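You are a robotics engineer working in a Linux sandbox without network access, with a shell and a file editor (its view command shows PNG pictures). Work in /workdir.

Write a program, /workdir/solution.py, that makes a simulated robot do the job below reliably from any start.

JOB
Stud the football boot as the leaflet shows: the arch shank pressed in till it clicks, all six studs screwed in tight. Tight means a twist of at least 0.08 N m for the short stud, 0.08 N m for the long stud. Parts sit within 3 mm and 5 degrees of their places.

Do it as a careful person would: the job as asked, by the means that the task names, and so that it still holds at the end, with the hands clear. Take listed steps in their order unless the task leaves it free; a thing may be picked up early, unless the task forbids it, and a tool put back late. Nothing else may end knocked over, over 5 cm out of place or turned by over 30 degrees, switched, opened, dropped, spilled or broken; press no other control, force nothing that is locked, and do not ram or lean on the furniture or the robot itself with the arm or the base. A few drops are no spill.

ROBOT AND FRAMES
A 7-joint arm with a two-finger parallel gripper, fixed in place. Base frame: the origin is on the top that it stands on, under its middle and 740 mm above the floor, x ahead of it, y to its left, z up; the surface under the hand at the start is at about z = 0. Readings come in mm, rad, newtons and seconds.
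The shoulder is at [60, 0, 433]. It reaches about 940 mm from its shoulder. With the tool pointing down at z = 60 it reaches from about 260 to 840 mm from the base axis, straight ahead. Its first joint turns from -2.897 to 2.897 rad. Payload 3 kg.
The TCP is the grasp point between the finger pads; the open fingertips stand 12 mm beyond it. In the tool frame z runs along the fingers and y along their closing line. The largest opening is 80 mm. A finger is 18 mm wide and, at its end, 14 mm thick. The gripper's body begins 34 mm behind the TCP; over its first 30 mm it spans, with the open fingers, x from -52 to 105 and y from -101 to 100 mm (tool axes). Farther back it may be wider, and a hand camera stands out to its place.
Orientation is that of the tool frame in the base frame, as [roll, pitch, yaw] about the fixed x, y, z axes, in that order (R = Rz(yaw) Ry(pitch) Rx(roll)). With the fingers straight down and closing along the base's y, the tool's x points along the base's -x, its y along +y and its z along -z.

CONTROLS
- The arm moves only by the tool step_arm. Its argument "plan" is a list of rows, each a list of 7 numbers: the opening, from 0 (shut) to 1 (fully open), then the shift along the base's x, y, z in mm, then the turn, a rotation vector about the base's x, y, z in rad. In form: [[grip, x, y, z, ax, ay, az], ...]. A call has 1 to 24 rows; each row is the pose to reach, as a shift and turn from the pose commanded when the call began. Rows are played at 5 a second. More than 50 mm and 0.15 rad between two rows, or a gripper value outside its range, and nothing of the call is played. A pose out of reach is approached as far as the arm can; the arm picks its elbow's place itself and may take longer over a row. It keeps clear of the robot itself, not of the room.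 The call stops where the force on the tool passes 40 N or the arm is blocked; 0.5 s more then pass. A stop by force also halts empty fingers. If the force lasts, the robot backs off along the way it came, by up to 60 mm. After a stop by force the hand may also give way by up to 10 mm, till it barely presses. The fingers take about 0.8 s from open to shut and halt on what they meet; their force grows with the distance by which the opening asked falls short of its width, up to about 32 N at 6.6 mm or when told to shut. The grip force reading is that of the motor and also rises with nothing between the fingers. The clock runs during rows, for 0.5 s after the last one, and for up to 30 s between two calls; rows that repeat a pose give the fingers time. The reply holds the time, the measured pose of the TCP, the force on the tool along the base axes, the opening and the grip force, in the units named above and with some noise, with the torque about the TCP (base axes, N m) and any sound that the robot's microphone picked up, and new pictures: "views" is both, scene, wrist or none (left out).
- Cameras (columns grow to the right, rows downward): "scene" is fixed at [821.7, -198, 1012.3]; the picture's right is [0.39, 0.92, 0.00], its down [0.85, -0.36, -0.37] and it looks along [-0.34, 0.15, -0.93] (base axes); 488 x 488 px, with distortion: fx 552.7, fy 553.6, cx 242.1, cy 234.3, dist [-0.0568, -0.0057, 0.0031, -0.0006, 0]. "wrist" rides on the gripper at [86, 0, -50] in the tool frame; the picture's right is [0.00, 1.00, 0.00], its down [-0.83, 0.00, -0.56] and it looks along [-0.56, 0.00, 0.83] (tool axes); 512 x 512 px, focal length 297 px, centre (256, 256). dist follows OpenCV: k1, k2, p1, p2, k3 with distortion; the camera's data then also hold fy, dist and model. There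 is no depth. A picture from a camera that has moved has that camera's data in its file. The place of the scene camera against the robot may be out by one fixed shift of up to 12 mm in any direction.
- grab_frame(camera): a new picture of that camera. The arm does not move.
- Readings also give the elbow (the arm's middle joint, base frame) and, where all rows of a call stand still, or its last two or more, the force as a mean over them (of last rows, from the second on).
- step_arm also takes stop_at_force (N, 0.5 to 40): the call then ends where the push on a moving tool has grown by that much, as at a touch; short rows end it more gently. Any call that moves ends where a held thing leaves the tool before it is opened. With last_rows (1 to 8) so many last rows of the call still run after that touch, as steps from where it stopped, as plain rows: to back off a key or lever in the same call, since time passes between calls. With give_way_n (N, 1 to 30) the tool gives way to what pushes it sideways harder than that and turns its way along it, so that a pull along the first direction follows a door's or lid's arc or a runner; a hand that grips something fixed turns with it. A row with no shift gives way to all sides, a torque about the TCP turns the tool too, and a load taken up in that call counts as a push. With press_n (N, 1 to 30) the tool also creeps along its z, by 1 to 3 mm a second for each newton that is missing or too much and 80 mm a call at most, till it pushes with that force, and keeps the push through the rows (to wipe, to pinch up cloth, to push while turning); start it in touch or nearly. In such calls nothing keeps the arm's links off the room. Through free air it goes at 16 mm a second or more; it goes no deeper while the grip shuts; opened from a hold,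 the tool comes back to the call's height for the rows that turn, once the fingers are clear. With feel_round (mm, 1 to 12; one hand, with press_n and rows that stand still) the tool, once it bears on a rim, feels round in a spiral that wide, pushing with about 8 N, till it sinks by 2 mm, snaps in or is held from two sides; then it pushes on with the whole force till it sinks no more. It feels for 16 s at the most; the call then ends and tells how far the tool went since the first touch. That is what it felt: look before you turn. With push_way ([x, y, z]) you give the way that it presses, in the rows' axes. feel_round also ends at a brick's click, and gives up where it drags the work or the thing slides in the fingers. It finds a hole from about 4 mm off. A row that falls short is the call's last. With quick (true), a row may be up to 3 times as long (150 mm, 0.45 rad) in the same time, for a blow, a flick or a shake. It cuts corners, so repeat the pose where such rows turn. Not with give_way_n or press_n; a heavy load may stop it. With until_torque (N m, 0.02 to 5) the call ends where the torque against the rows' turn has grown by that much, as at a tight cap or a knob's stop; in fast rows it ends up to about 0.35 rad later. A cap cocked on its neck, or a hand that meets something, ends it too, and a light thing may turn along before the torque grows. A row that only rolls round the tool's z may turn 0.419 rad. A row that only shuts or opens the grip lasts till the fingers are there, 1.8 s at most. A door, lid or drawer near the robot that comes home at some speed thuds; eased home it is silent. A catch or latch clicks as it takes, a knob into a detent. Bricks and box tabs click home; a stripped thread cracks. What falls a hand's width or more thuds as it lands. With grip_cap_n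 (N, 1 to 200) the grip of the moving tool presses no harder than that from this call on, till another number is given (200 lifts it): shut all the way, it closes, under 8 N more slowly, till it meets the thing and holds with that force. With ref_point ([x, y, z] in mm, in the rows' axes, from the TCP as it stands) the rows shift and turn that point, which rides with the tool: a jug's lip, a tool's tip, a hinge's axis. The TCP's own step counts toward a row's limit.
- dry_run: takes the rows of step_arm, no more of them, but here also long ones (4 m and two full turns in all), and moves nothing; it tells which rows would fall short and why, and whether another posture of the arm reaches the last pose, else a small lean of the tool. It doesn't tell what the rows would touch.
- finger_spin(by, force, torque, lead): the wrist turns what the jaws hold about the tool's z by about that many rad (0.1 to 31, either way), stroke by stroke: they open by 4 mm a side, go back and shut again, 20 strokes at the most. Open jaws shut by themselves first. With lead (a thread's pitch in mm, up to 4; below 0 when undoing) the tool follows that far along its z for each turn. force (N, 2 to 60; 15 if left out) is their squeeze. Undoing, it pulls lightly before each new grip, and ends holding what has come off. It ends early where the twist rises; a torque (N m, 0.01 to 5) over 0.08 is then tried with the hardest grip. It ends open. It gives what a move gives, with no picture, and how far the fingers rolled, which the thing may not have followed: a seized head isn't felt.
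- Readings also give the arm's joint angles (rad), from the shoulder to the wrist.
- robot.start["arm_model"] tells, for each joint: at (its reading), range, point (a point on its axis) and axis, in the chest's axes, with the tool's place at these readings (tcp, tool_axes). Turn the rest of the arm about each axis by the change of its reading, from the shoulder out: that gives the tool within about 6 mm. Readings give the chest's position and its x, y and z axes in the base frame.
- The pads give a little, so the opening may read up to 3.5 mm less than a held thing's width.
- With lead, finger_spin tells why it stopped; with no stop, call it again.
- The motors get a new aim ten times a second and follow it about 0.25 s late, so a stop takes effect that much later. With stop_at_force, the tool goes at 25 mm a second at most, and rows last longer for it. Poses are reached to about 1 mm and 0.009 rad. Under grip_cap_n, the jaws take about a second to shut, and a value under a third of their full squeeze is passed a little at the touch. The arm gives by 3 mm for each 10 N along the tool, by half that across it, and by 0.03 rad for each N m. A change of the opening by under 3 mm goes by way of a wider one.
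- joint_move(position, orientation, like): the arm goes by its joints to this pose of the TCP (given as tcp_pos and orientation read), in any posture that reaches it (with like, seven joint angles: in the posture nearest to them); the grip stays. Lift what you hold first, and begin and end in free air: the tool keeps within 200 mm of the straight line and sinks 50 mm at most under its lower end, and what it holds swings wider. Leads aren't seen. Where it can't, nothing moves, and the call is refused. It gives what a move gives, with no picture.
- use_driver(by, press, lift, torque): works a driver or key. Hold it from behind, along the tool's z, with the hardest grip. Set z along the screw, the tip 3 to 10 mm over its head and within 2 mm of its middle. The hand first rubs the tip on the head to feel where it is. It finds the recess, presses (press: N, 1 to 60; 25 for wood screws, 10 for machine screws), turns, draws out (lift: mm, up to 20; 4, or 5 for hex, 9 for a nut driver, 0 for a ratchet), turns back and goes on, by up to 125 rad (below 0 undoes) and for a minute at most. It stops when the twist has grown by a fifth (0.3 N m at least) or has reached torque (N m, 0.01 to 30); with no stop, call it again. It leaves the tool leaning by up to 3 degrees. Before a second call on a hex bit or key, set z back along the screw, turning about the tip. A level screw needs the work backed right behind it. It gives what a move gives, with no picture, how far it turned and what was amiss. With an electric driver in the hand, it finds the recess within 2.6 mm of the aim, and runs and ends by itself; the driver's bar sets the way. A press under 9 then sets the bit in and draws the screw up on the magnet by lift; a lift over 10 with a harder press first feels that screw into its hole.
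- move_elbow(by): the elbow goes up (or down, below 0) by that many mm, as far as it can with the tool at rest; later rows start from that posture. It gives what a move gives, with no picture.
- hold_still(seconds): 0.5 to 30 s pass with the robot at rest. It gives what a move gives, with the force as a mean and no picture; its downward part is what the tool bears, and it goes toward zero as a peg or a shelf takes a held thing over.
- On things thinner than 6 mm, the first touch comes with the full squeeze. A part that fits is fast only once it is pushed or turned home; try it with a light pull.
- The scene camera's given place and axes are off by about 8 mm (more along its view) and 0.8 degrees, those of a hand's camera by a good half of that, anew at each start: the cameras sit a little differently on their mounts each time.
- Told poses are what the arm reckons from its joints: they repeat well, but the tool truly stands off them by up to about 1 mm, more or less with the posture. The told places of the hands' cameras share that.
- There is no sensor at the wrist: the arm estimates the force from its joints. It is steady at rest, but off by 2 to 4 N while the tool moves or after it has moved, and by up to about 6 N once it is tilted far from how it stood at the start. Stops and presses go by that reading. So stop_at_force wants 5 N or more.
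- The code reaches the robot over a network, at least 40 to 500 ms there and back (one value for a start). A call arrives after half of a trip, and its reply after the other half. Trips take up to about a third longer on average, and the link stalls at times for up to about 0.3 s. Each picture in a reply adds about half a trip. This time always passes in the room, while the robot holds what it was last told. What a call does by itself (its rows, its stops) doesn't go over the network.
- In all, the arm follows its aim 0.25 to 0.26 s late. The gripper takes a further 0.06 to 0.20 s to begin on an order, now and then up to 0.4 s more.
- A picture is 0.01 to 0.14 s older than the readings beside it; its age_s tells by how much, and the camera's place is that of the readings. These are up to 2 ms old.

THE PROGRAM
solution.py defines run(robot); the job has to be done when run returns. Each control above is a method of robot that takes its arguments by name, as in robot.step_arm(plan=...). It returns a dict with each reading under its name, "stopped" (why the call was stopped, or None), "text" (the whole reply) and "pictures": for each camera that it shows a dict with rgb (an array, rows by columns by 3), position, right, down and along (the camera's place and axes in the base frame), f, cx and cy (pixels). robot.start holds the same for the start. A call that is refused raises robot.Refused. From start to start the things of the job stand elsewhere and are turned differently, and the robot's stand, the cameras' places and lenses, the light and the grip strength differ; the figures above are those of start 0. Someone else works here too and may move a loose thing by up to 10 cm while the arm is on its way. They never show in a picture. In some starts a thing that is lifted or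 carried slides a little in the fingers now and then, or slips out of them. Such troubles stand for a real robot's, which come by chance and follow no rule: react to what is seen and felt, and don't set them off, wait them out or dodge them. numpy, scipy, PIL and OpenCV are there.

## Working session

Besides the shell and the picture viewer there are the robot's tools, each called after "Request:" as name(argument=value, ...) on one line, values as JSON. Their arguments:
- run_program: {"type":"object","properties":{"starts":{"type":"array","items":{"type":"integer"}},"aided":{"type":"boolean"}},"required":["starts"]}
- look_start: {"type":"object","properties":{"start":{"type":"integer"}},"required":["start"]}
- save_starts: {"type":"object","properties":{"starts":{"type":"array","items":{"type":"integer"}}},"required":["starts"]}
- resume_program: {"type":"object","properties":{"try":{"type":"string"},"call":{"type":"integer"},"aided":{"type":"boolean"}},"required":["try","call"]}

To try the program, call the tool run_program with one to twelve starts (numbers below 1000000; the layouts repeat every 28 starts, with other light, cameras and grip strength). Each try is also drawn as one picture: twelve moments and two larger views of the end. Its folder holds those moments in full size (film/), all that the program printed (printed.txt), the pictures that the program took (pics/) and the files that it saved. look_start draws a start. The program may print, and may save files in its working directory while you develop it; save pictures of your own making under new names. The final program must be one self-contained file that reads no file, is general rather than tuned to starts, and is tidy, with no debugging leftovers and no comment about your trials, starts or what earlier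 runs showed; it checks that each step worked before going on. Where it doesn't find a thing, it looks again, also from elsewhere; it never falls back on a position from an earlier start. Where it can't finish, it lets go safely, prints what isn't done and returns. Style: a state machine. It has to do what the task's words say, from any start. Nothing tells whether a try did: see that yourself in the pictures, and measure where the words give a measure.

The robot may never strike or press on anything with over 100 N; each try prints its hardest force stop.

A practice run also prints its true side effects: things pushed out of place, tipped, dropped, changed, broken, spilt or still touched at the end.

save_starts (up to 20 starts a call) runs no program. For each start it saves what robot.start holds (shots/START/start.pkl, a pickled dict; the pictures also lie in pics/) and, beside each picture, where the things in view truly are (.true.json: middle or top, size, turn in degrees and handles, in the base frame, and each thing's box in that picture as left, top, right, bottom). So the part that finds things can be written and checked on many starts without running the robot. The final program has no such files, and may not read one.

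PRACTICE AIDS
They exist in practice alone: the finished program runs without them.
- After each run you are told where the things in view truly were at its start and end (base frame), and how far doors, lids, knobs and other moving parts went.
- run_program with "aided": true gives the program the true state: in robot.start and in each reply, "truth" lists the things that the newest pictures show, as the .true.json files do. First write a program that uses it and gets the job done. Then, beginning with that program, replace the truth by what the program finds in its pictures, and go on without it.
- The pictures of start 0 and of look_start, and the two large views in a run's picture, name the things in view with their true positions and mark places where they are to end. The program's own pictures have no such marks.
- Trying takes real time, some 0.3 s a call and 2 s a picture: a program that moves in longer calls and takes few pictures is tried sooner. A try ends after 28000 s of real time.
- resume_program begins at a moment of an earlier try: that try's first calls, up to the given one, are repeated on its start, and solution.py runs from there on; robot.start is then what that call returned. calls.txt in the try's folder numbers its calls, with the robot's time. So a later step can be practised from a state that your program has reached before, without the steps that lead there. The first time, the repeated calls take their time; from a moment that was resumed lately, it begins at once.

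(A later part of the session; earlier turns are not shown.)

```bash
cd /workdir && d(){ echo "-- $1"; awk -v a=$2 -v b=$3 '$1>=a && $1<=b' runs/025_start$1/detail.txt | cut -c1-165; }; d 175 115 400; d 171 640 695; d 171 1300 1480; d 176 1218 1226;  d 170 1700 1740
```

```text
-- 175
  118    fit short stud 2 [ 203.4 -136.6 -116.7] 0:142 90:136 42:134 Terr [-0.2  0.6  0.2] t0
  126    fit short stud 3 [ 202.  -135.6 -117.6] 42:132 0:119 90:112 Terr [ 1.2 -0.8  0.9] t0
  126 found short stud [ 202.  -135.6 -117.6] t42 132 Terr [ 1.2 -0.8  0.9] t0
  130   pick lean 20 up -22 [ 0.  -0.   7.5] 34.0 
  135    refit [0.84 1.25] 102
  142    gripped 16.6 INSERT
  147   true hold error [-2.9  1.2  0.2] tilt 42 vs 0 w 16.6
  155    touch [23.26 28.44 15.51] [-0.8, 0.3, 0.9] True 16.6
  158    play 5.0 [23.4 27.9 15.5]
  175   FELT [28.5 25.5 14.7] 
  177    play 2.7 [28.4 22.7 14.6]
  180 INSERT: the short stud does not go in
  185   true hold error [ 1.   1.4 38.6] tilt 20 vs 0 w 16.6
  185 STOP 113 ['slide', 'settle', 'touch', 'lay_down']  row 3: the held thing left the tool [  38.5 -217.4  -89.3] [ 0.5  0.9 -0.5  2.4 -0.1 -0.2  1.3]
  186 LAY_DOWN: the arm was stopped: stopped in row 3: the held thing left the tool; the commanded pose is now the measured one
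  209 survey 2 leaf [-89.4 118.3] -1.6 l51,63:18 l135,50:17 s49,-237:13 s276,122:12 s-156,-1:12 s202,80:12 l585,323:2 l585,33:-0 l585,77:-0 l583,-254:-1 l585,290:-2 
  226    fit short stud 2 [  37.1 -226.5 -117.5] 107:-39 90:-41 42:-42 Terr [-30.5  59.4   0.3] t180
  226 ABSENT short stud [  49.6 -237.  -115.1] t0 13 Terr [-42.4  69.9  -1.4] t180
  236    fit short stud 2 [ 277.6  122.8 -116.7] 0:122 42:114 90:110 Terr [-0.4  0.2  0.2] t0
  244    fit short stud 3 [ 276.   123.1 -117.6] 42:111 0:104 107:90 Terr [ 1.4 -0.4  0.9] t0
  249    fit short stud 4 [ 275.3  122.9 -117.6] 42:100 90:95 0:91 Terr [ 1.9 -0.3  0.9] t0
  257    fit short stud 5 [ 275.7  122.9 -117.6] 42:97 0:97 90:93 Terr [ 1.4 -0.3  0.9] t0
  257 found short stud [ 275.7  122.9 -117.6] t42 97 Terr [ 1.4 -0.3  0.9] t0
  263   pick lean -20 up 22 [ 0.  -0.   7.5] 34.0 
  264    refit [ 0.41 -1.75] 104
  271    gripped 16.7 INSERT
  274   true hold error [ 0.2 -0.4  0.5] tilt 42 vs 0 w 16.7
  282    touch [27.36 30.04 16.81] [-0.3, 2.0, 1.4] True 16.7
  285    play 4.3 [27.3 29.9 17. ]
  302   FELT [21.1 28.7 15.6] 
  305    play 2.4 [22.7 28.1 15.5]
  307 INSERT: the short stud does not go in
  314   true hold error [ 0.6  0.  -0.3] tilt 47 vs 0 w 16.6
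  323    touch [  42.52 -218.15 -110.89] [-2.4, 1.6, 3.0] True 16.6
  326   laid [  40.  -220.  -115.2] t0
  334    fit short stud 2 [  42.3 -221.2 -116.7] 0:102 42:94 90:75 Terr [-3.1  1.2 -1.8] t42
  341    fit short stud 3 [  39.1 -219.2 -117.6] 42:93 90:80 0:74 Terr [ 0.5 -0.6 -1.1] t42
  341 found short stud [  39.1 -219.2 -117.6] t42 93 Terr [ 0.5 -0.6 -1.1] t42
  346   pick lean 20 up -22 [ 0.  -0.   7.5] 34.0 
  351    refit [-1.25 -1.5 ] 151
  358    gripped 16.7 INSERT
  362   true hold error [-1.4 -0.6  0.2] tilt 2 vs 0 w 16.7
  370    touch [23.56 24.54 16.61] [-2.3, -0.5, 1.2] True 16.6
  373    play 0.1 [23.6 24.5 16.6]
  376   in [26. 27.] clicked True
-- 171
  644    fit short stud 2 [ 166.4 -141.8 -118. ] 0:179 90:139 42:136 Terr [ 0.4 -1.4  0.2] t0
  646    fit short stud 3 [ 166.4 -141.8 -118. ] 0:177 90:147 42:141 Terr [ 0.4 -1.4  0.2] t0
  646 found short stud [ 166.4 -141.8 -118. ] t0 177 Terr [ 0.4 -1.4  0.2] t0
  663    no way [ 0.91  0.67 -0.4   2.89  1.3   0.38  2.04]
  670    no way [ 0.91  0.67 -0.4   2.89  1.3   0.38  2.04]
  686    no way [ 0.91  0.67 -0.4   2.89  1.3   0.38  2.04]
  693    no way [ 0.91  0.67 -0.4   2.89  1.3   0.38  2.04]
  693 APPROACH: the short stud cannot be reached
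-- 171
 1302    no way [ 0.91  0.67 -0.4   2.89  1.3   0.39  2.04]
 1302 APPROACH: the short stud cannot be reached
 1323    fit short stud 2 [ 166.  -142.2 -118. ] 0:180 90:145 42:136 Terr [ 0.4 -2.   0.2] t0
 1334    fit short stud 3 [ 166.1 -141.9 -118. ] 0:177 90:140 42:135 Terr [ 0.3 -1.7  0.2] t0
 1334 found short stud [ 166.1 -141.9 -118. ] t0 177 Terr [ 0.3 -1.7  0.2] t0
 1351    no way [ 0.91  0.68 -0.4   2.89  1.3   0.39  2.04]
 1358    no way [ 0.91  0.68 -0.4   2.89  1.3   0.39  2.04]
 1375    no way [ 0.91  0.68 -0.4   2.89  1.3   0.39  2.04]
 1408   pick lean -28 up -28 [-7.   0.  10.5] 34.0 LAY -28
 1412    refit [-0.75 -0.5 ] 171
 1419    gripped 16.3 LAY_DOWN
 1419    no way [ 1.59  0.89 -0.64  2.45  0.08 -0.04  1.57]
 1419    no way [ 1.83  1.13 -0.86  2.17  0.81  0.68  1.71]
 1419    no way [-0.29  0.89  0.63  2.45 -0.16 -0.03 -1.52]
 1419    no way [ 0.52  0.75  0.07  2.04  0.14  0.82 -2.94]
 1419    no way [ 0.09  0.72  0.44  2.32  0.82  0.28 -2.46]
 1419    no way [ 0.35  0.76  0.39  2.14 -1.05  0.85 -3.36]
 1419 LAY_DOWN: the arm cannot get there
 1465   true hold error [ 1.1  0.1 -0.3] tilt 1 vs 0 w 16.3
 1473    touch [-229.66 -177.7  -112.08] [1.8, 0.0, 0.9] True 16.3
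 1476   laid [-240.  -180.  -116.5] t0
-- 176
 1220   in [-78.5   20.95] clicked True
 1220 SCREW: the arm cannot get there
 1224 SCREW: the arm cannot get there
-- 170
 1705    fit long stud 3 [-182.7  -51.6 -118.9] 42:97 113:57 90:52 Terr [ 0.   1.5 -0.2] t42
 1705 found long stud [-182.7  -51.6 -118.9] t42 97 Terr [ 0.   1.5 -0.2] t42
 1720   pick lean 20 up -22 [ 0.  -0.   7.5] 34.0 
 1726    refit [-0.59  1.  ] 81
 1733    gripped 16.5 INSERT
 1737    REFUSED joint_move it found no way there; nothing moved [-2.05 -0.36  0.29  2.78 -2.66 -0.4  -0.64] [-1.88 -0.17  0.27  2.7  -1.82 -0.01 -1.43]
 1737    no way [-1.58  0.2   0.27  2.55 -0.07  0.78 -3.07]
 1737    REFUSED joint_move it found no way there; nothing moved [-2.05 -0.36  0.29  2.78 -2.66 -0.4  -0.64] [-1.72 -0.19  0.09  2.73 -1.57 -0.05 -1.33]
 1737    no way [-1.06  0.16 -0.3   2.64  0.62  0.67 -2.7 ]
 1737    REFUSED joint_move it found no way there; nothing moved [-2.05 -0.36  0.29  2.78 -2.66 -0.4  -0.64] [-2.22 -0.15  0.56  2.76 -1.7  -0.12 -1.16]
 1737    no way [-2.57  0.28  1.1   2.73  0.23  0.45 -2.2 ]
 1737    REFUSED joint_move it found no way there; nothing moved [-2.05 -0.36  0.29  2.78 -2.66 -0.4  -0.64] [-2.23 -0.    0.46  2.77 -2.05 -0.28 -0.25]
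 1737    no way [-2.41  0.36  0.64  2.76 -1.43 -0.16  0.15]
 1737    REFUSED joint_move it found no way there; nothing moved [-2.05 -0.36  0.29  2.78 -2.66 -0.4  -0.64] [-2.02 -0.07  0.52  2.7  -1.69  0.17 -2.06]
 1737    no way [-2.    0.21  0.75  2.62 -0.73  0.73 -3.48]
 1737    REFUSED joint_move it found no way there; nothing moved [-2.05 -0.36  0.29  2.78 -2.66 -0.4  -0.64] [-1.88 -0.21  0.27  2.77 -1.41 -0.14 -1.22]
 1737    no way [-1.56  0.1   0.24  2.76  1.1   0.39 -2.36]
 1737 INSERT: the arm cannot get there
 1740    REFUSED joint_move it found no way there; nothing moved [-2.08 -0.44  0.32  2.74 -2.69 -0.51 -0.59] [-2.13  0.2   0.37  2.53 -1.47 -0.33 -0.74]
 1740    no way [-2.19  0.84  0.43  2.32 -0.24 -0.14 -0.9 ]
 1740    REFUSED joint_move it found no way there; nothing moved [-2.08 -0.44  0.32  2.74 -2.69 -0.51 -0.59] [-1.89 -0.02  0.18  2.47 -1.72 -0.07 -1.42]
 1740    no way [-1.52  0.8  -0.09  1.92  0.21  0.81 -3.08]
```

```bash
cd /workdir && ls && wc -l src/*.py && cat build.sh && cat src/10_geometry.py src/20_arm.py
```

```text
__pycache__
ba0.py
build.sh
crops.py
dev.py
dev_tail.py
e1.py
e2.py
e3.py
ed.py
explib.py
geo0.py
kin.py
mont.py
pics
rep.sh
runs
scn.py
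shots
solution.py
src
start0
t1.py
t10.py
t11.py
t12.py
t13.py
t14.py
t15.py
t16.py
t17.py
t18.py
t19.py
t2.py
t20.py
t21.py
t22.py
t23.py
t24.py
t3.py
t4.py
t5.py
t6.py
t7.py
t8.py
t9.py
t_arm.py
tmp
  162 src/10_geometry.py
  295 src/20_arm.py
   71 src/30_things.py
  165 src/40_camera.py
  196 src/50_parts.py
   58 src/55_survey.py
  302 src/60_plan.py
  388 src/70_job.py
 1637 total
#!/bin/bash
cd /workdir; if [ "$1" = final ]; then cat src/*.py > solution.py; else cat src/*.py dev_tail.py $1 > solution.py; fi; python3 -m py_compile solution.py; wc -l solution.py
"""Stud a football boot: press the arch shank in, then screw in the short and the long studs.

Lengths are in mm and angles in rad. A tool pose is a TCP position and a matrix of the tool's axes.
"""
from dataclasses import dataclass, replace
from enum import Enum, auto
from itertools import islice, product

import cv2
import numpy as np
from scipy.optimize import least_squares
from scipy.spatial.transform import Rotation

UP = np.array([0.0, 0.0, 1.0])
FULL_OPENING, FINGERTIP = 80.0, 12.0


class Trouble(Exception):
    """A step did not work out."""


class NoWay(Trouble):
    """A move cannot be made; nothing was touched."""


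# --------------------------------------------------------------------------------------------------
# Geometry
# --------------------------------------------------------------------------------------------------

def norm(v):
    return np.linalg.norm(v, axis=-1)


def unit(v):
    return v / np.maximum(norm(v), 1e-9)[..., None]


def turn(vector):
    """The matrix of a rotation vector (or of a stack of them)."""
    return Rotation.from_rotvec(vector).as_matrix()


def turn_between(start, end):
    """The rotation vector, in base axes, that takes one set of axes to another."""
    return Rotation.from_matrix(end @ np.swapaxes(start, -1, -2)).as_rotvec()


def about_z(angle):
    return turn(np.multiply.outer(angle, UP))


def about_y(angle):
    return turn(np.multiply.outer(angle, [0.0, 1.0, 0.0]))


def apply(axes, vector):
    return np.einsum("...ij,...j->...i", axes, vector)


def apply_back(axes, vector):
    return np.einsum("...ji,...j->...i", axes, vector)


def heading(vector):
    return np.arctan2(vector[..., 1], vector[..., 0])


def combinations(*choices):
    return [a.ravel() for a in np.meshgrid(*choices, indexing="ij")]


def climb(score, trials, steps, rounds=6):
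    """The best of some trial values, refined on ever finer grids; and its score."""
    around = np.stack(combinations(*[[0, -1, 1] if step else [0] for step in steps]), -1) * steps
    for finer in range(rounds + 1):
        scores = score(trials)
        best = trials[scores.argmax()]
        trials = best + around * 0.65 ** finer
    return best, scores.max()


def tool_axes(yaw, lean=0.0):
    """Fingers down with a level closing line; a positive lean raises the camera's side."""
    return about_z(yaw) @ np.diag([-1.0, 1.0, -1.0]) @ about_y(lean)


@dataclass
class Boxes:
    """Oriented boxes, each grown all round by its radius."""
    centre: np.ndarray
    axes: np.ndarray
    half: np.ndarray
    radius: np.ndarray

    @staticmethod
    def of(*spans):
        """From rows of (x0, x1, y0, y1, z0, z1, radius)."""
        spans = np.array(spans, float).reshape(-1, 7)
        low, high = spans[:, 0:6:2], spans[:, 1:6:2]
        return Boxes((low + high) / 2, np.tile(np.eye(3), (len(spans), 1, 1)), (high - low) / 2, spans[:, 6])

    def placed(self, origin, axes):
        """Moved to a pose; a stack of poses gives a stack of sets."""
        origin, axes = np.asarray(origin, float)[..., None, :], axes[..., None, :, :]
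        return Boxes(origin + apply(axes, self.centre), axes @ self.axes, self.half, self.radius)

    def only(self, which):
        return Boxes(self.centre[..., which, :], self.axes[..., which, :, :], self.half[which], self.radius[which])

    def grown(self, by):
        return Boxes(self.centre, self.axes, self.half, self.radius + by)

    def corners(self):
        signs = np.stack(combinations([-1, 1], [-1, 1], [-1, 1]), -1)
        reach = (self.half + self.radius[:, None])[:, None] * signs
        return self.centre[:, None] + apply(self.axes[:, None], reach)

    def __add__(self, other):
        return Boxes(np.concatenate([self.centre, other.centre], -2), np.concatenate([self.axes, other.axes], -3),
                     np.concatenate([self.half, other.half]), np.concatenate([self.radius, other.radius]))

    def distance(self, points):
        """From each point to each box."""
        local = apply_back(self.axes, points[..., None, :] - self.centre)
        return norm(np.maximum(np.abs(local) - self.half, 0)) - self.radius

    def hide(self, eye, points):
        """Whether a box lies between the eye and each point."""
        hidden = np.zeros(np.broadcast_shapes(eye.shape, points.shape)[:-1], bool)
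        for centre, axes, half in zip(self.centre, self.axes, self.half + self.radius[:, None]):
            start, way = (eye - centre) @ axes, (points - eye) @ axes + 1e-9
            first, second = (-half - start) / way, (half - start) / way
            enter, leave = np.minimum(first, second).max(-1), np.maximum(first, second).min(-1)
            hidden |= (enter < leave) & (leave > 0) & (enter < 1)
        return hidden


def clearance(movers, fixed, cap=40.0):
    """For each set in a stack of box sets: its least gap to the fixed boxes, by separating axes."""
    if len(movers.centre) > 500:
        blocks = (replace(movers, centre=movers.centre[i:i + 500], axes=movers.axes[i:i + 500])
                  for i in range(0, len(movers.centre), 500))
        return np.concatenate([clearance(block, fixed, cap) for block in blocks])
    gaps = np.full(len(movers.centre), float(cap))
    bound = norm(movers.half) + movers.radius
    n, a, b = np.nonzero(fixed.distance(movers.centre) - bound[:, None] < cap)
    axes_a, half_a, half_b = movers.axes[n, a], movers.half[a], fixed.half[b]
    axes_b = np.swapaxes(axes_a, 1, 2) @ fixed.axes[b]
    offset = apply_back(axes_a, fixed.centre[b] - movers.centre[n, a])
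    on_b = offset
    for _ in range(3):
        on_a = np.clip(on_b, -half_a, half_a)
        on_b = offset + apply(axes_b, np.clip(apply_back(axes_b, on_a - offset), -half_b, half_b))
    faces_a, faces_b = np.broadcast_to(np.eye(3), axes_b.shape), np.swapaxes(axes_b, 1, 2)
    edges = np.cross(faces_a[:, :, None], faces_b[:, None]).reshape(-1, 9, 3)
    ways = unit(np.concatenate([faces_a, faces_b, edges, (on_b - on_a)[:, None]], 1))
    apart = np.abs(apply(ways, offset)) - apply(np.abs(ways), half_a) - apply(np.abs(ways @ axes_b), half_b)
    apart = np.where(norm(ways) > 0.5, apart, -np.inf).max(1)
    np.minimum.at(gaps, n, apart - movers.radius[a] - fixed.radius[b])
    return gaps


# --------------------------------------------------------------------------------------------------
# The arm: its shape, its kinematics and its moves
# --------------------------------------------------------------------------------------------------

CAMERA_PLACE = np.array([86.0, 0.0, -50.0])
CAMERA_LOOK = np.array([-0.5623, 0.0, 0.8269])
HAND = Boxes.of(
    (-23, 23, -100, 100, -64, -35, 1),
    (-31, 31, -103, 100, -105, -64, 1),
    (-52, -24, -21, 21, -77, -45, 0),
    (-26, 26, -104, 101, -142, -105, 2),
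    (-34, 34, -34, 34, -160, -115, 14),
) + Boxes.of((-8, 8, -13, 13, -34, -1, 0)).placed(CAMERA_PLACE, about_y(-0.597)) \
  + Boxes.of((0, 62, -5, 5, -5, 5, 2)).placed([28, 0, -88], about_y(-0.38))
# Per link: the joint whose point the boxes are measured from, with all joints at zero.
LINKS = {
    2: (3, Boxes.of((-40, 0, -55, 55, -60, 40, 75))),
    4: (4, Boxes.of((-17, 17, 75, 95, -150, 17, 47), (-10, 10, -10, 65, -260, -190, 57))),
    5: (4, Boxes.of((-92, 8, -16, 16, -42, 12, 50))),
}
STAND = Boxes.of((-203, 145, -131, 218, 68, 100, 0), (-30, 30, -30, 30, -50, 0, 88),
                 (-230, -130, 140, 240, 100, 1500, 0))
COLUMN = Boxes.of((0, 60, -10, 10, 100, 200, 87), (60, 60, 0, 0, 200, 433, 127))


def finger_boxes(opening, shut_to=None):
    """The fingers at an opening, or the space that they sweep as they shut from there."""
    outer, inner = opening / 2, (shut_to or opening) / 2
    return Boxes.of(
        (-9, 9, inner, outer + 14, -7, 12, 0), (-10.5, 10.5, inner, outer + 26, -34, -7, 1),
        (-9, 9, -outer - 14, -inner, -7, 12, 0), (-10.5, 10.5, -outer - 26, -inner, -34, -7, 1))


def hand_boxes(opening):
    return HAND + finger_boxes(opening)


class Kinematics:
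    """The arm's model, worked for whole stacks of postures at once."""
    LIMIT_MARGIN = 0.04

    def __init__(self, start):
        model, chest = start["arm_model"], np.array(start["chest position"], float)
        low, high = np.array(model["range"]).T
        self.low, self.high = low + self.LIMIT_MARGIN, high - self.LIMIT_MARGIN
        self.high[[3, 5]] = np.minimum(self.high[[3, 5]], [2.92, 2.4])
        self.point, self.axis = np.array(model["point"]) + chest, unit(np.array(model["axis"], float))
        self.tcp = np.array(model["tcp"]) + chest
        self.tool = Rotation.from_matrix(np.array(model["tool_axes"]).T).as_matrix()
        zero = -np.array([model["at"]])
        (self.tcp,), (self.tool,), (self.point,), (self.axis,) = self.forward(zero)
        self.shoulder = self.point[0]

    def frames(self, q):
        """The motion of each link away from the zero posture, as (shift, axes)."""
        shift, axes, frames = np.zeros((len(q), 3)), np.eye(3), []
        for point, axis, angle in zip(self.point, self.axis, q.T[:, :, None, None]):
            skew = np.cross(np.eye(3), axis)
            pivot = axes @ point + shift
            axes = axes @ (np.eye(3) + np.sin(angle) * skew + (1 - np.cos(angle)) * (skew @ skew))
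            shift = pivot - axes @ point
            frames.append((shift, axes))
        return frames

    def forward(self, q):
        """The TCP, the tool's axes, and each joint's point and axis."""
        frames = self.frames(q)
        points = np.stack([axes @ p + shift for p, (shift, axes) in zip(self.point, frames)], 1)
        ways = np.stack([axes @ a for a, (_, axes) in zip(self.axis, frames)], 1)
        shift, axes = frames[-1]
        return axes @ self.tcp + shift, axes @ self.tool, points, ways

    def link_boxes(self, q):
        frames = self.frames(q)
        sets = [boxes.placed(frames[link][1] @ self.point[joint] + frames[link][0], frames[link][1])
                for link, (joint, boxes) in LINKS.items()]
        return sum(sets[1:], sets[0])

    def strain(self, q):
        """How awkward a posture is (near a limit, elbow swung out, wrist turned over), and the slope of that."""
        under, over = np.maximum(self.low + 0.4 - q, 0), np.maximum(q - self.high + 0.4, 0)
        swing = q * [0, 0, 0.25, 0, 0.1, 0, 0]
        turned_over = np.clip(np.abs(q[..., 4]) - 0.9, 0, 1) * np.clip(1.5 - 3 * q[..., 5], 0, 1.5)
        return (4 * (under ** 2 + over ** 2) + swing * q).sum(-1) + turned_over, 8 * (over - under) + 2 * swing

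    def wrist_room(self, q):
        """How far the last joint can still turn the way that tightens."""
        return self.high[6] - q[6]

    def solve(self, place, axes, q, rounds=45, relax=0.15):
        """Postures for poses, from the given ones on; and which of them get there."""
        q = np.clip(q, self.low, self.high)
        for i in range(rounds + 1):
            tcp, tool, points, ways = self.forward(q)
            error = np.concatenate([(place - tcp) / 300, turn_between(tool, axes)], -1)
            if i == rounds:
                return q, (norm(error[:, :3]) < 0.001) & (norm(error[:, 3:]) < 0.003)
            jacobian = np.concatenate([np.cross(ways, tcp[:, None] - points) / 300, ways], -1)
            drift = -self.strain(q)[1] * (relax if i < rounds - 10 else 0)
            free = np.ones_like(q)
            for _ in range(2):
                columns = jacobian * free[..., None]
                normal = np.swapaxes(columns, 1, 2) @ columns + (1e-4 + 0.02 * norm(error)[:, None, None]) * np.eye(6)
                wanted = error - apply_back(columns, drift)
                step = drift * free + apply(columns, np.linalg.solve(normal, wanted[..., None])[..., 0])
                free = free * ~((q <= self.low) & (step < 0) | (q >= self.high) & (step > 0))
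            q = np.clip(q + step * np.minimum(1, 0.5 / np.maximum(norm(step), 1e-9))[:, None], self.low, self.high)

    def postures(self, places, axes):
        """Several postures for each pose, as the pose's index and the joint angles."""
        swing, roll = combinations([0.0, -0.9, 0.9], [0.0, -1.9, 1.9])
        index = np.repeat(np.arange(len(places)), len(swing))
        places, axes = places[index], axes[index]
        seed = np.zeros((len(index), 7))
        seed[:, 2], seed[:, 4] = np.resize(swing, len(index)), np.resize(roll, len(index))
        seed[:, 0] = heading(places - 200 * axes[:, :, 2] - self.shoulder) - 0.8 * seed[:, 2]
        seed[:, [1, 3, 5]] = 0.4, 2.2, 0.6
        left = np.swapaxes(self.forward(seed)[1], 1, 2) @ axes
        spin = np.arctan2(left[:, 1, 0] - left[:, 0, 1], left[:, 0, 0] + left[:, 1, 1])
        middle = (self.low[6] + self.high[6]) / 2
        seed[:, 6] = middle + (spin - middle + np.pi) % (2 * np.pi) - np.pi
        q, good = self.solve(places, axes, seed)
        good &= q[:, 3] > 0.55
        return index[good], q[good]

    def link_room(self, q, obstacles, cap=40.0):
        """The least gap between the links and the obstacles, or between the arm and its own column."""
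        links = self.link_boxes(q)
        ends = links.only(slice(1, None)).grown(-40) + HAND.placed(*self.forward(q)[:2])
        return np.minimum(clearance(links, obstacles, cap), clearance(ends, COLUMN, cap))

    def room(self, q, opening, obstacles, cap=40.0):
        """The least gap round the whole arm."""
        hand = hand_boxes(opening).placed(*self.forward(q)[:2])
        return np.minimum(clearance(hand, obstacles, cap), self.link_room(q, obstacles, cap))


class Arm:
    """The robot's controls in terms of absolute poses, with the latest readings."""
    TRAVEL_GAP = 22.0

    def __init__(self, robot):
        self.robot, self.reply = robot, robot.start
        self.model = Kinematics(robot.start)
        self.grip, self.clicked = 1.0, False
        self.random = np.random.default_rng(0)

    @property
    def place(self):
        return np.array(self.reply["tcp_pos"], float)

    @property
    def axes(self):
        return Rotation.from_euler("xyz", self.reply["orientation"]).as_matrix()

    @property
    def q(self):
        return np.array(self.reply["joint angles"], float)

    @property
    def opening(self):
        return self.reply["gripper_width"]

    def call(self, control, **arguments):
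        try:
            self.reply = getattr(self.robot, control)(**arguments)
        except self.robot.Refused as refusal:
            raise NoWay(f"{control} was refused: {refusal}") from None
        heard = str(self.reply.get("heard"))
        self.clicked = (self.clicked or "snap" in heard or "click" in heard) and "pop" not in heard
        return self.reply

    def rows(self, shifts, **options):
        return self.call("step_arm", plan=[[self.grip, *map(float, shift)] for shift in shifts], **options)

    def set_opening(self, opening):
        self.grip = float(opening) / FULL_OPENING
        self.rows(np.zeros((1, 6)))

    def shift_to(self, place, axes=None):
        return np.concatenate([place - self.place, turn_between(self.axes, self.axes if axes is None else axes)])

    def slide(self, place, axes=None, step=12.0, rest=0, **options):
        """Go straight to a pose, by so many mm a row."""
        shift = self.shift_to(place, axes)
        count = int(np.clip(np.ceil(max(norm(shift[:3]) / step, norm(shift[3:]) / 0.1)), 1, 24 - rest))
        shares = np.minimum(np.arange(1, count + rest + 1) / count, 1)
        return self.rows(np.outer(shares, shift), **options)

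    def settle(self, place, axes, within=0.35):
        """Work off what is left between the tool and a pose in free air."""
        for _ in range(4):
            if self.slide(place, axes, rest=2)["stopped"]:
                raise Trouble(f"the arm was stopped: {self.reply['stopped']}")
            if norm(place - self.place) < within:
                return
        if norm(place - self.place) > 1.5:
            raise Trouble("the arm does not get to its aim")

    def touch(self, place, axes, above, below, force=7):
        """Lower the tool through a place until it bears on something; the height that it gets to."""
        self.settle(place + above * UP, axes)
        self.slide(place - below * UP, axes, step=1, rest=1, stop_at_force=force)
        return self.place[2]

    def play(self):
        """How far the tool follows a small push from side to side, along the fingers' closing line."""
        side, ends = self.axes[:, 1], []
        for shift in (2.5, -5, 2.5):
            self.rows([np.append(shift * side, np.zeros(3))] * 2)
            ends.append(self.place @ side)
        return ends[0] - ends[1]

    def feel_for_hole(self):
        self.rows(np.zeros((4, 6)), press_n=8, feel_round=5, push_way=[0, 0, -1])

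    def spin(self, by, lead, torque):
        """Turn what is between the fingers, then unwind; how far they rolled and whether the torque was reached."""
        axes, wrist = self.axes, self.q[6]
        reply = self.call("finger_spin", by=float(by), lead=lead, torque=torque)
        self.grip = self.opening / FULL_OPENING
        wound = turn_between(axes, self.axes) @ axes[:, 2]
        wound += 2 * np.pi * round((1.2 * (self.q[6] - wrist) - wound) / (2 * np.pi))
        count = min(int(abs(wound) / 0.3) + 1, 24)
        self.rows(np.outer(np.arange(1, count + 1) / count, np.append(np.zeros(3), -wound * self.axes[:, 2])))
        return reply["fingers rolled"], "rose to the torque" in (reply["stopped"] or "")

    def ease_off(self, obstacles):
        """Draw back a little, whichever way there is most room."""
        ways = 30 * unit(np.outer([1, 1, 0.1], UP) - np.outer([0, 1, 1], self.axes[:, 2]))
        hands = [hand_boxes(self.opening).placed(self.place + share * ways, np.tile(self.axes, (3, 1, 1)))
                 for share in (0.3, 1)]
        room = sum(clearance(hand, obstacles, 10) for hand in hands)
        self.slide(self.place + ways[room.argmax()], step=6, rest=1, stop_at_force=15)

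    def leg_is_free(self, start, end, obstacles):
        """Whether a straight line in joint space keeps its distance, which may be less near its ends."""
        count = int(np.ceil(np.abs(end - start) @ [70, 70, 50, 50, 25, 30, 12])) + 2
        q = np.linspace(start, end, count)
        room = self.model.room(q, self.opening, obstacles, self.TRAVEL_GAP)
        tcp = self.model.forward(q)[0]
        gone = np.concatenate([[0], np.cumsum(norm(np.diff(tcp, axis=0)) + 30 * norm(np.diff(q, axis=0)))])
        wanted = np.minimum(room[0] - 2 + 0.08 * gone, room[-1] - 2 + 0.08 * (gone[-1] - gone))
        return bool(np.all(room >= np.minimum(wanted, self.TRAVEL_GAP - 3)))

    def ways_out(self, q, obstacles):
        """Chains of postures that lead on from this one by drawing back and up."""
        tcp, tool = self.model.forward(q[None])[:2]
        back, up = combinations([0, 40, 90], [0, 40, 90, 160, 240])
        places = tcp - np.outer(back, tool[0, :, 2]) + np.outer(up, UP)
        raised, _ = self.model.solve(places, tool, np.tile(q, (len(places), 1)), rounds=15, relax=0)
        raised = raised[1:][self.model.room(raised[1:], self.opening, obstacles) >= self.TRAVEL_GAP]
        return [[q]] + [[q, r] for r in raised if self.leg_is_free(q, r, obstacles)]

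    def route(self, goal, obstacles):
        """A short chain of postures from here to the goal, grown from both ends."""
        start = self.q
        if self.leg_is_free(start, goal, obstacles):
            return [goal]
        trees = self.ways_out(start, obstacles), self.ways_out(goal, obstacles)
        pairs = sorted(product(*trees), key=lambda pair: sum(
            norm(chain[-1] - chain[0]) + self.model.strain(chain[-1])[0] for chain in pair))
        for out, back in pairs[:80]:
            if self.leg_is_free(out[-1], back[-1], obstacles):
                return out[1:] + back[::-1]
        for attempt in range(400):
            a, b = (tree[self.random.integers(len(tree))][-1] for tree in trees)
            via = a + (b - a) * self.random.uniform() + self.random.normal(0, 0.15 + attempt / 800, 7)
            via = np.clip(via - [0, 0.2, 0, 0, 0, 0, 0], self.model.low, self.model.high)
            if via[3] < 0.55 or self.model.room(via[None], self.opening, obstacles)[0] < self.TRAVEL_GAP:
                continue
            out, back = (next((chain + [via] for chain in sorted(tree, key=lambda chain: norm(chain[-1] - via))[:3]
                               if self.leg_is_free(chain[-1], via, obstacles)), None) for tree in trees)
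            if out and back:
                return out[1:] + back[-2::-1]
            for tree, chain in zip(trees, (out, back)):
                tree += [chain] if chain else []
        raise NoWay("there is no free way for the arm")

    def travel(self, goal, obstacles):
        """Go to a posture round the obstacles, in legs short enough to be run as planned."""
        start = self.q
        for end in self.route(goal, obstacles):
            count = int(np.ceil(np.max(np.abs(end - start) / [0.9, 0.7, 0.9, 0.9, 1.3, 1.0, 2.0]))) or 1
            for q in np.linspace(start, end, count + 1)[1:]:
                (place,), (axes,), (points,), _ = self.model.forward(q[None])
                self.call("joint_move", position=place.tolist(), like=q.tolist(),
                          orientation=Rotation.from_matrix(axes).as_euler("xyz").tolist())
                if self.reply["stopped"]:
                    raise Trouble(f"the arm was stopped: {self.reply['stopped']}")
                if norm(self.place - place) > 8 or norm(self.reply["elbow"] - points[3]) > 70:
                    raise NoWay("the arm took another posture than the one planned")
            start = end
```

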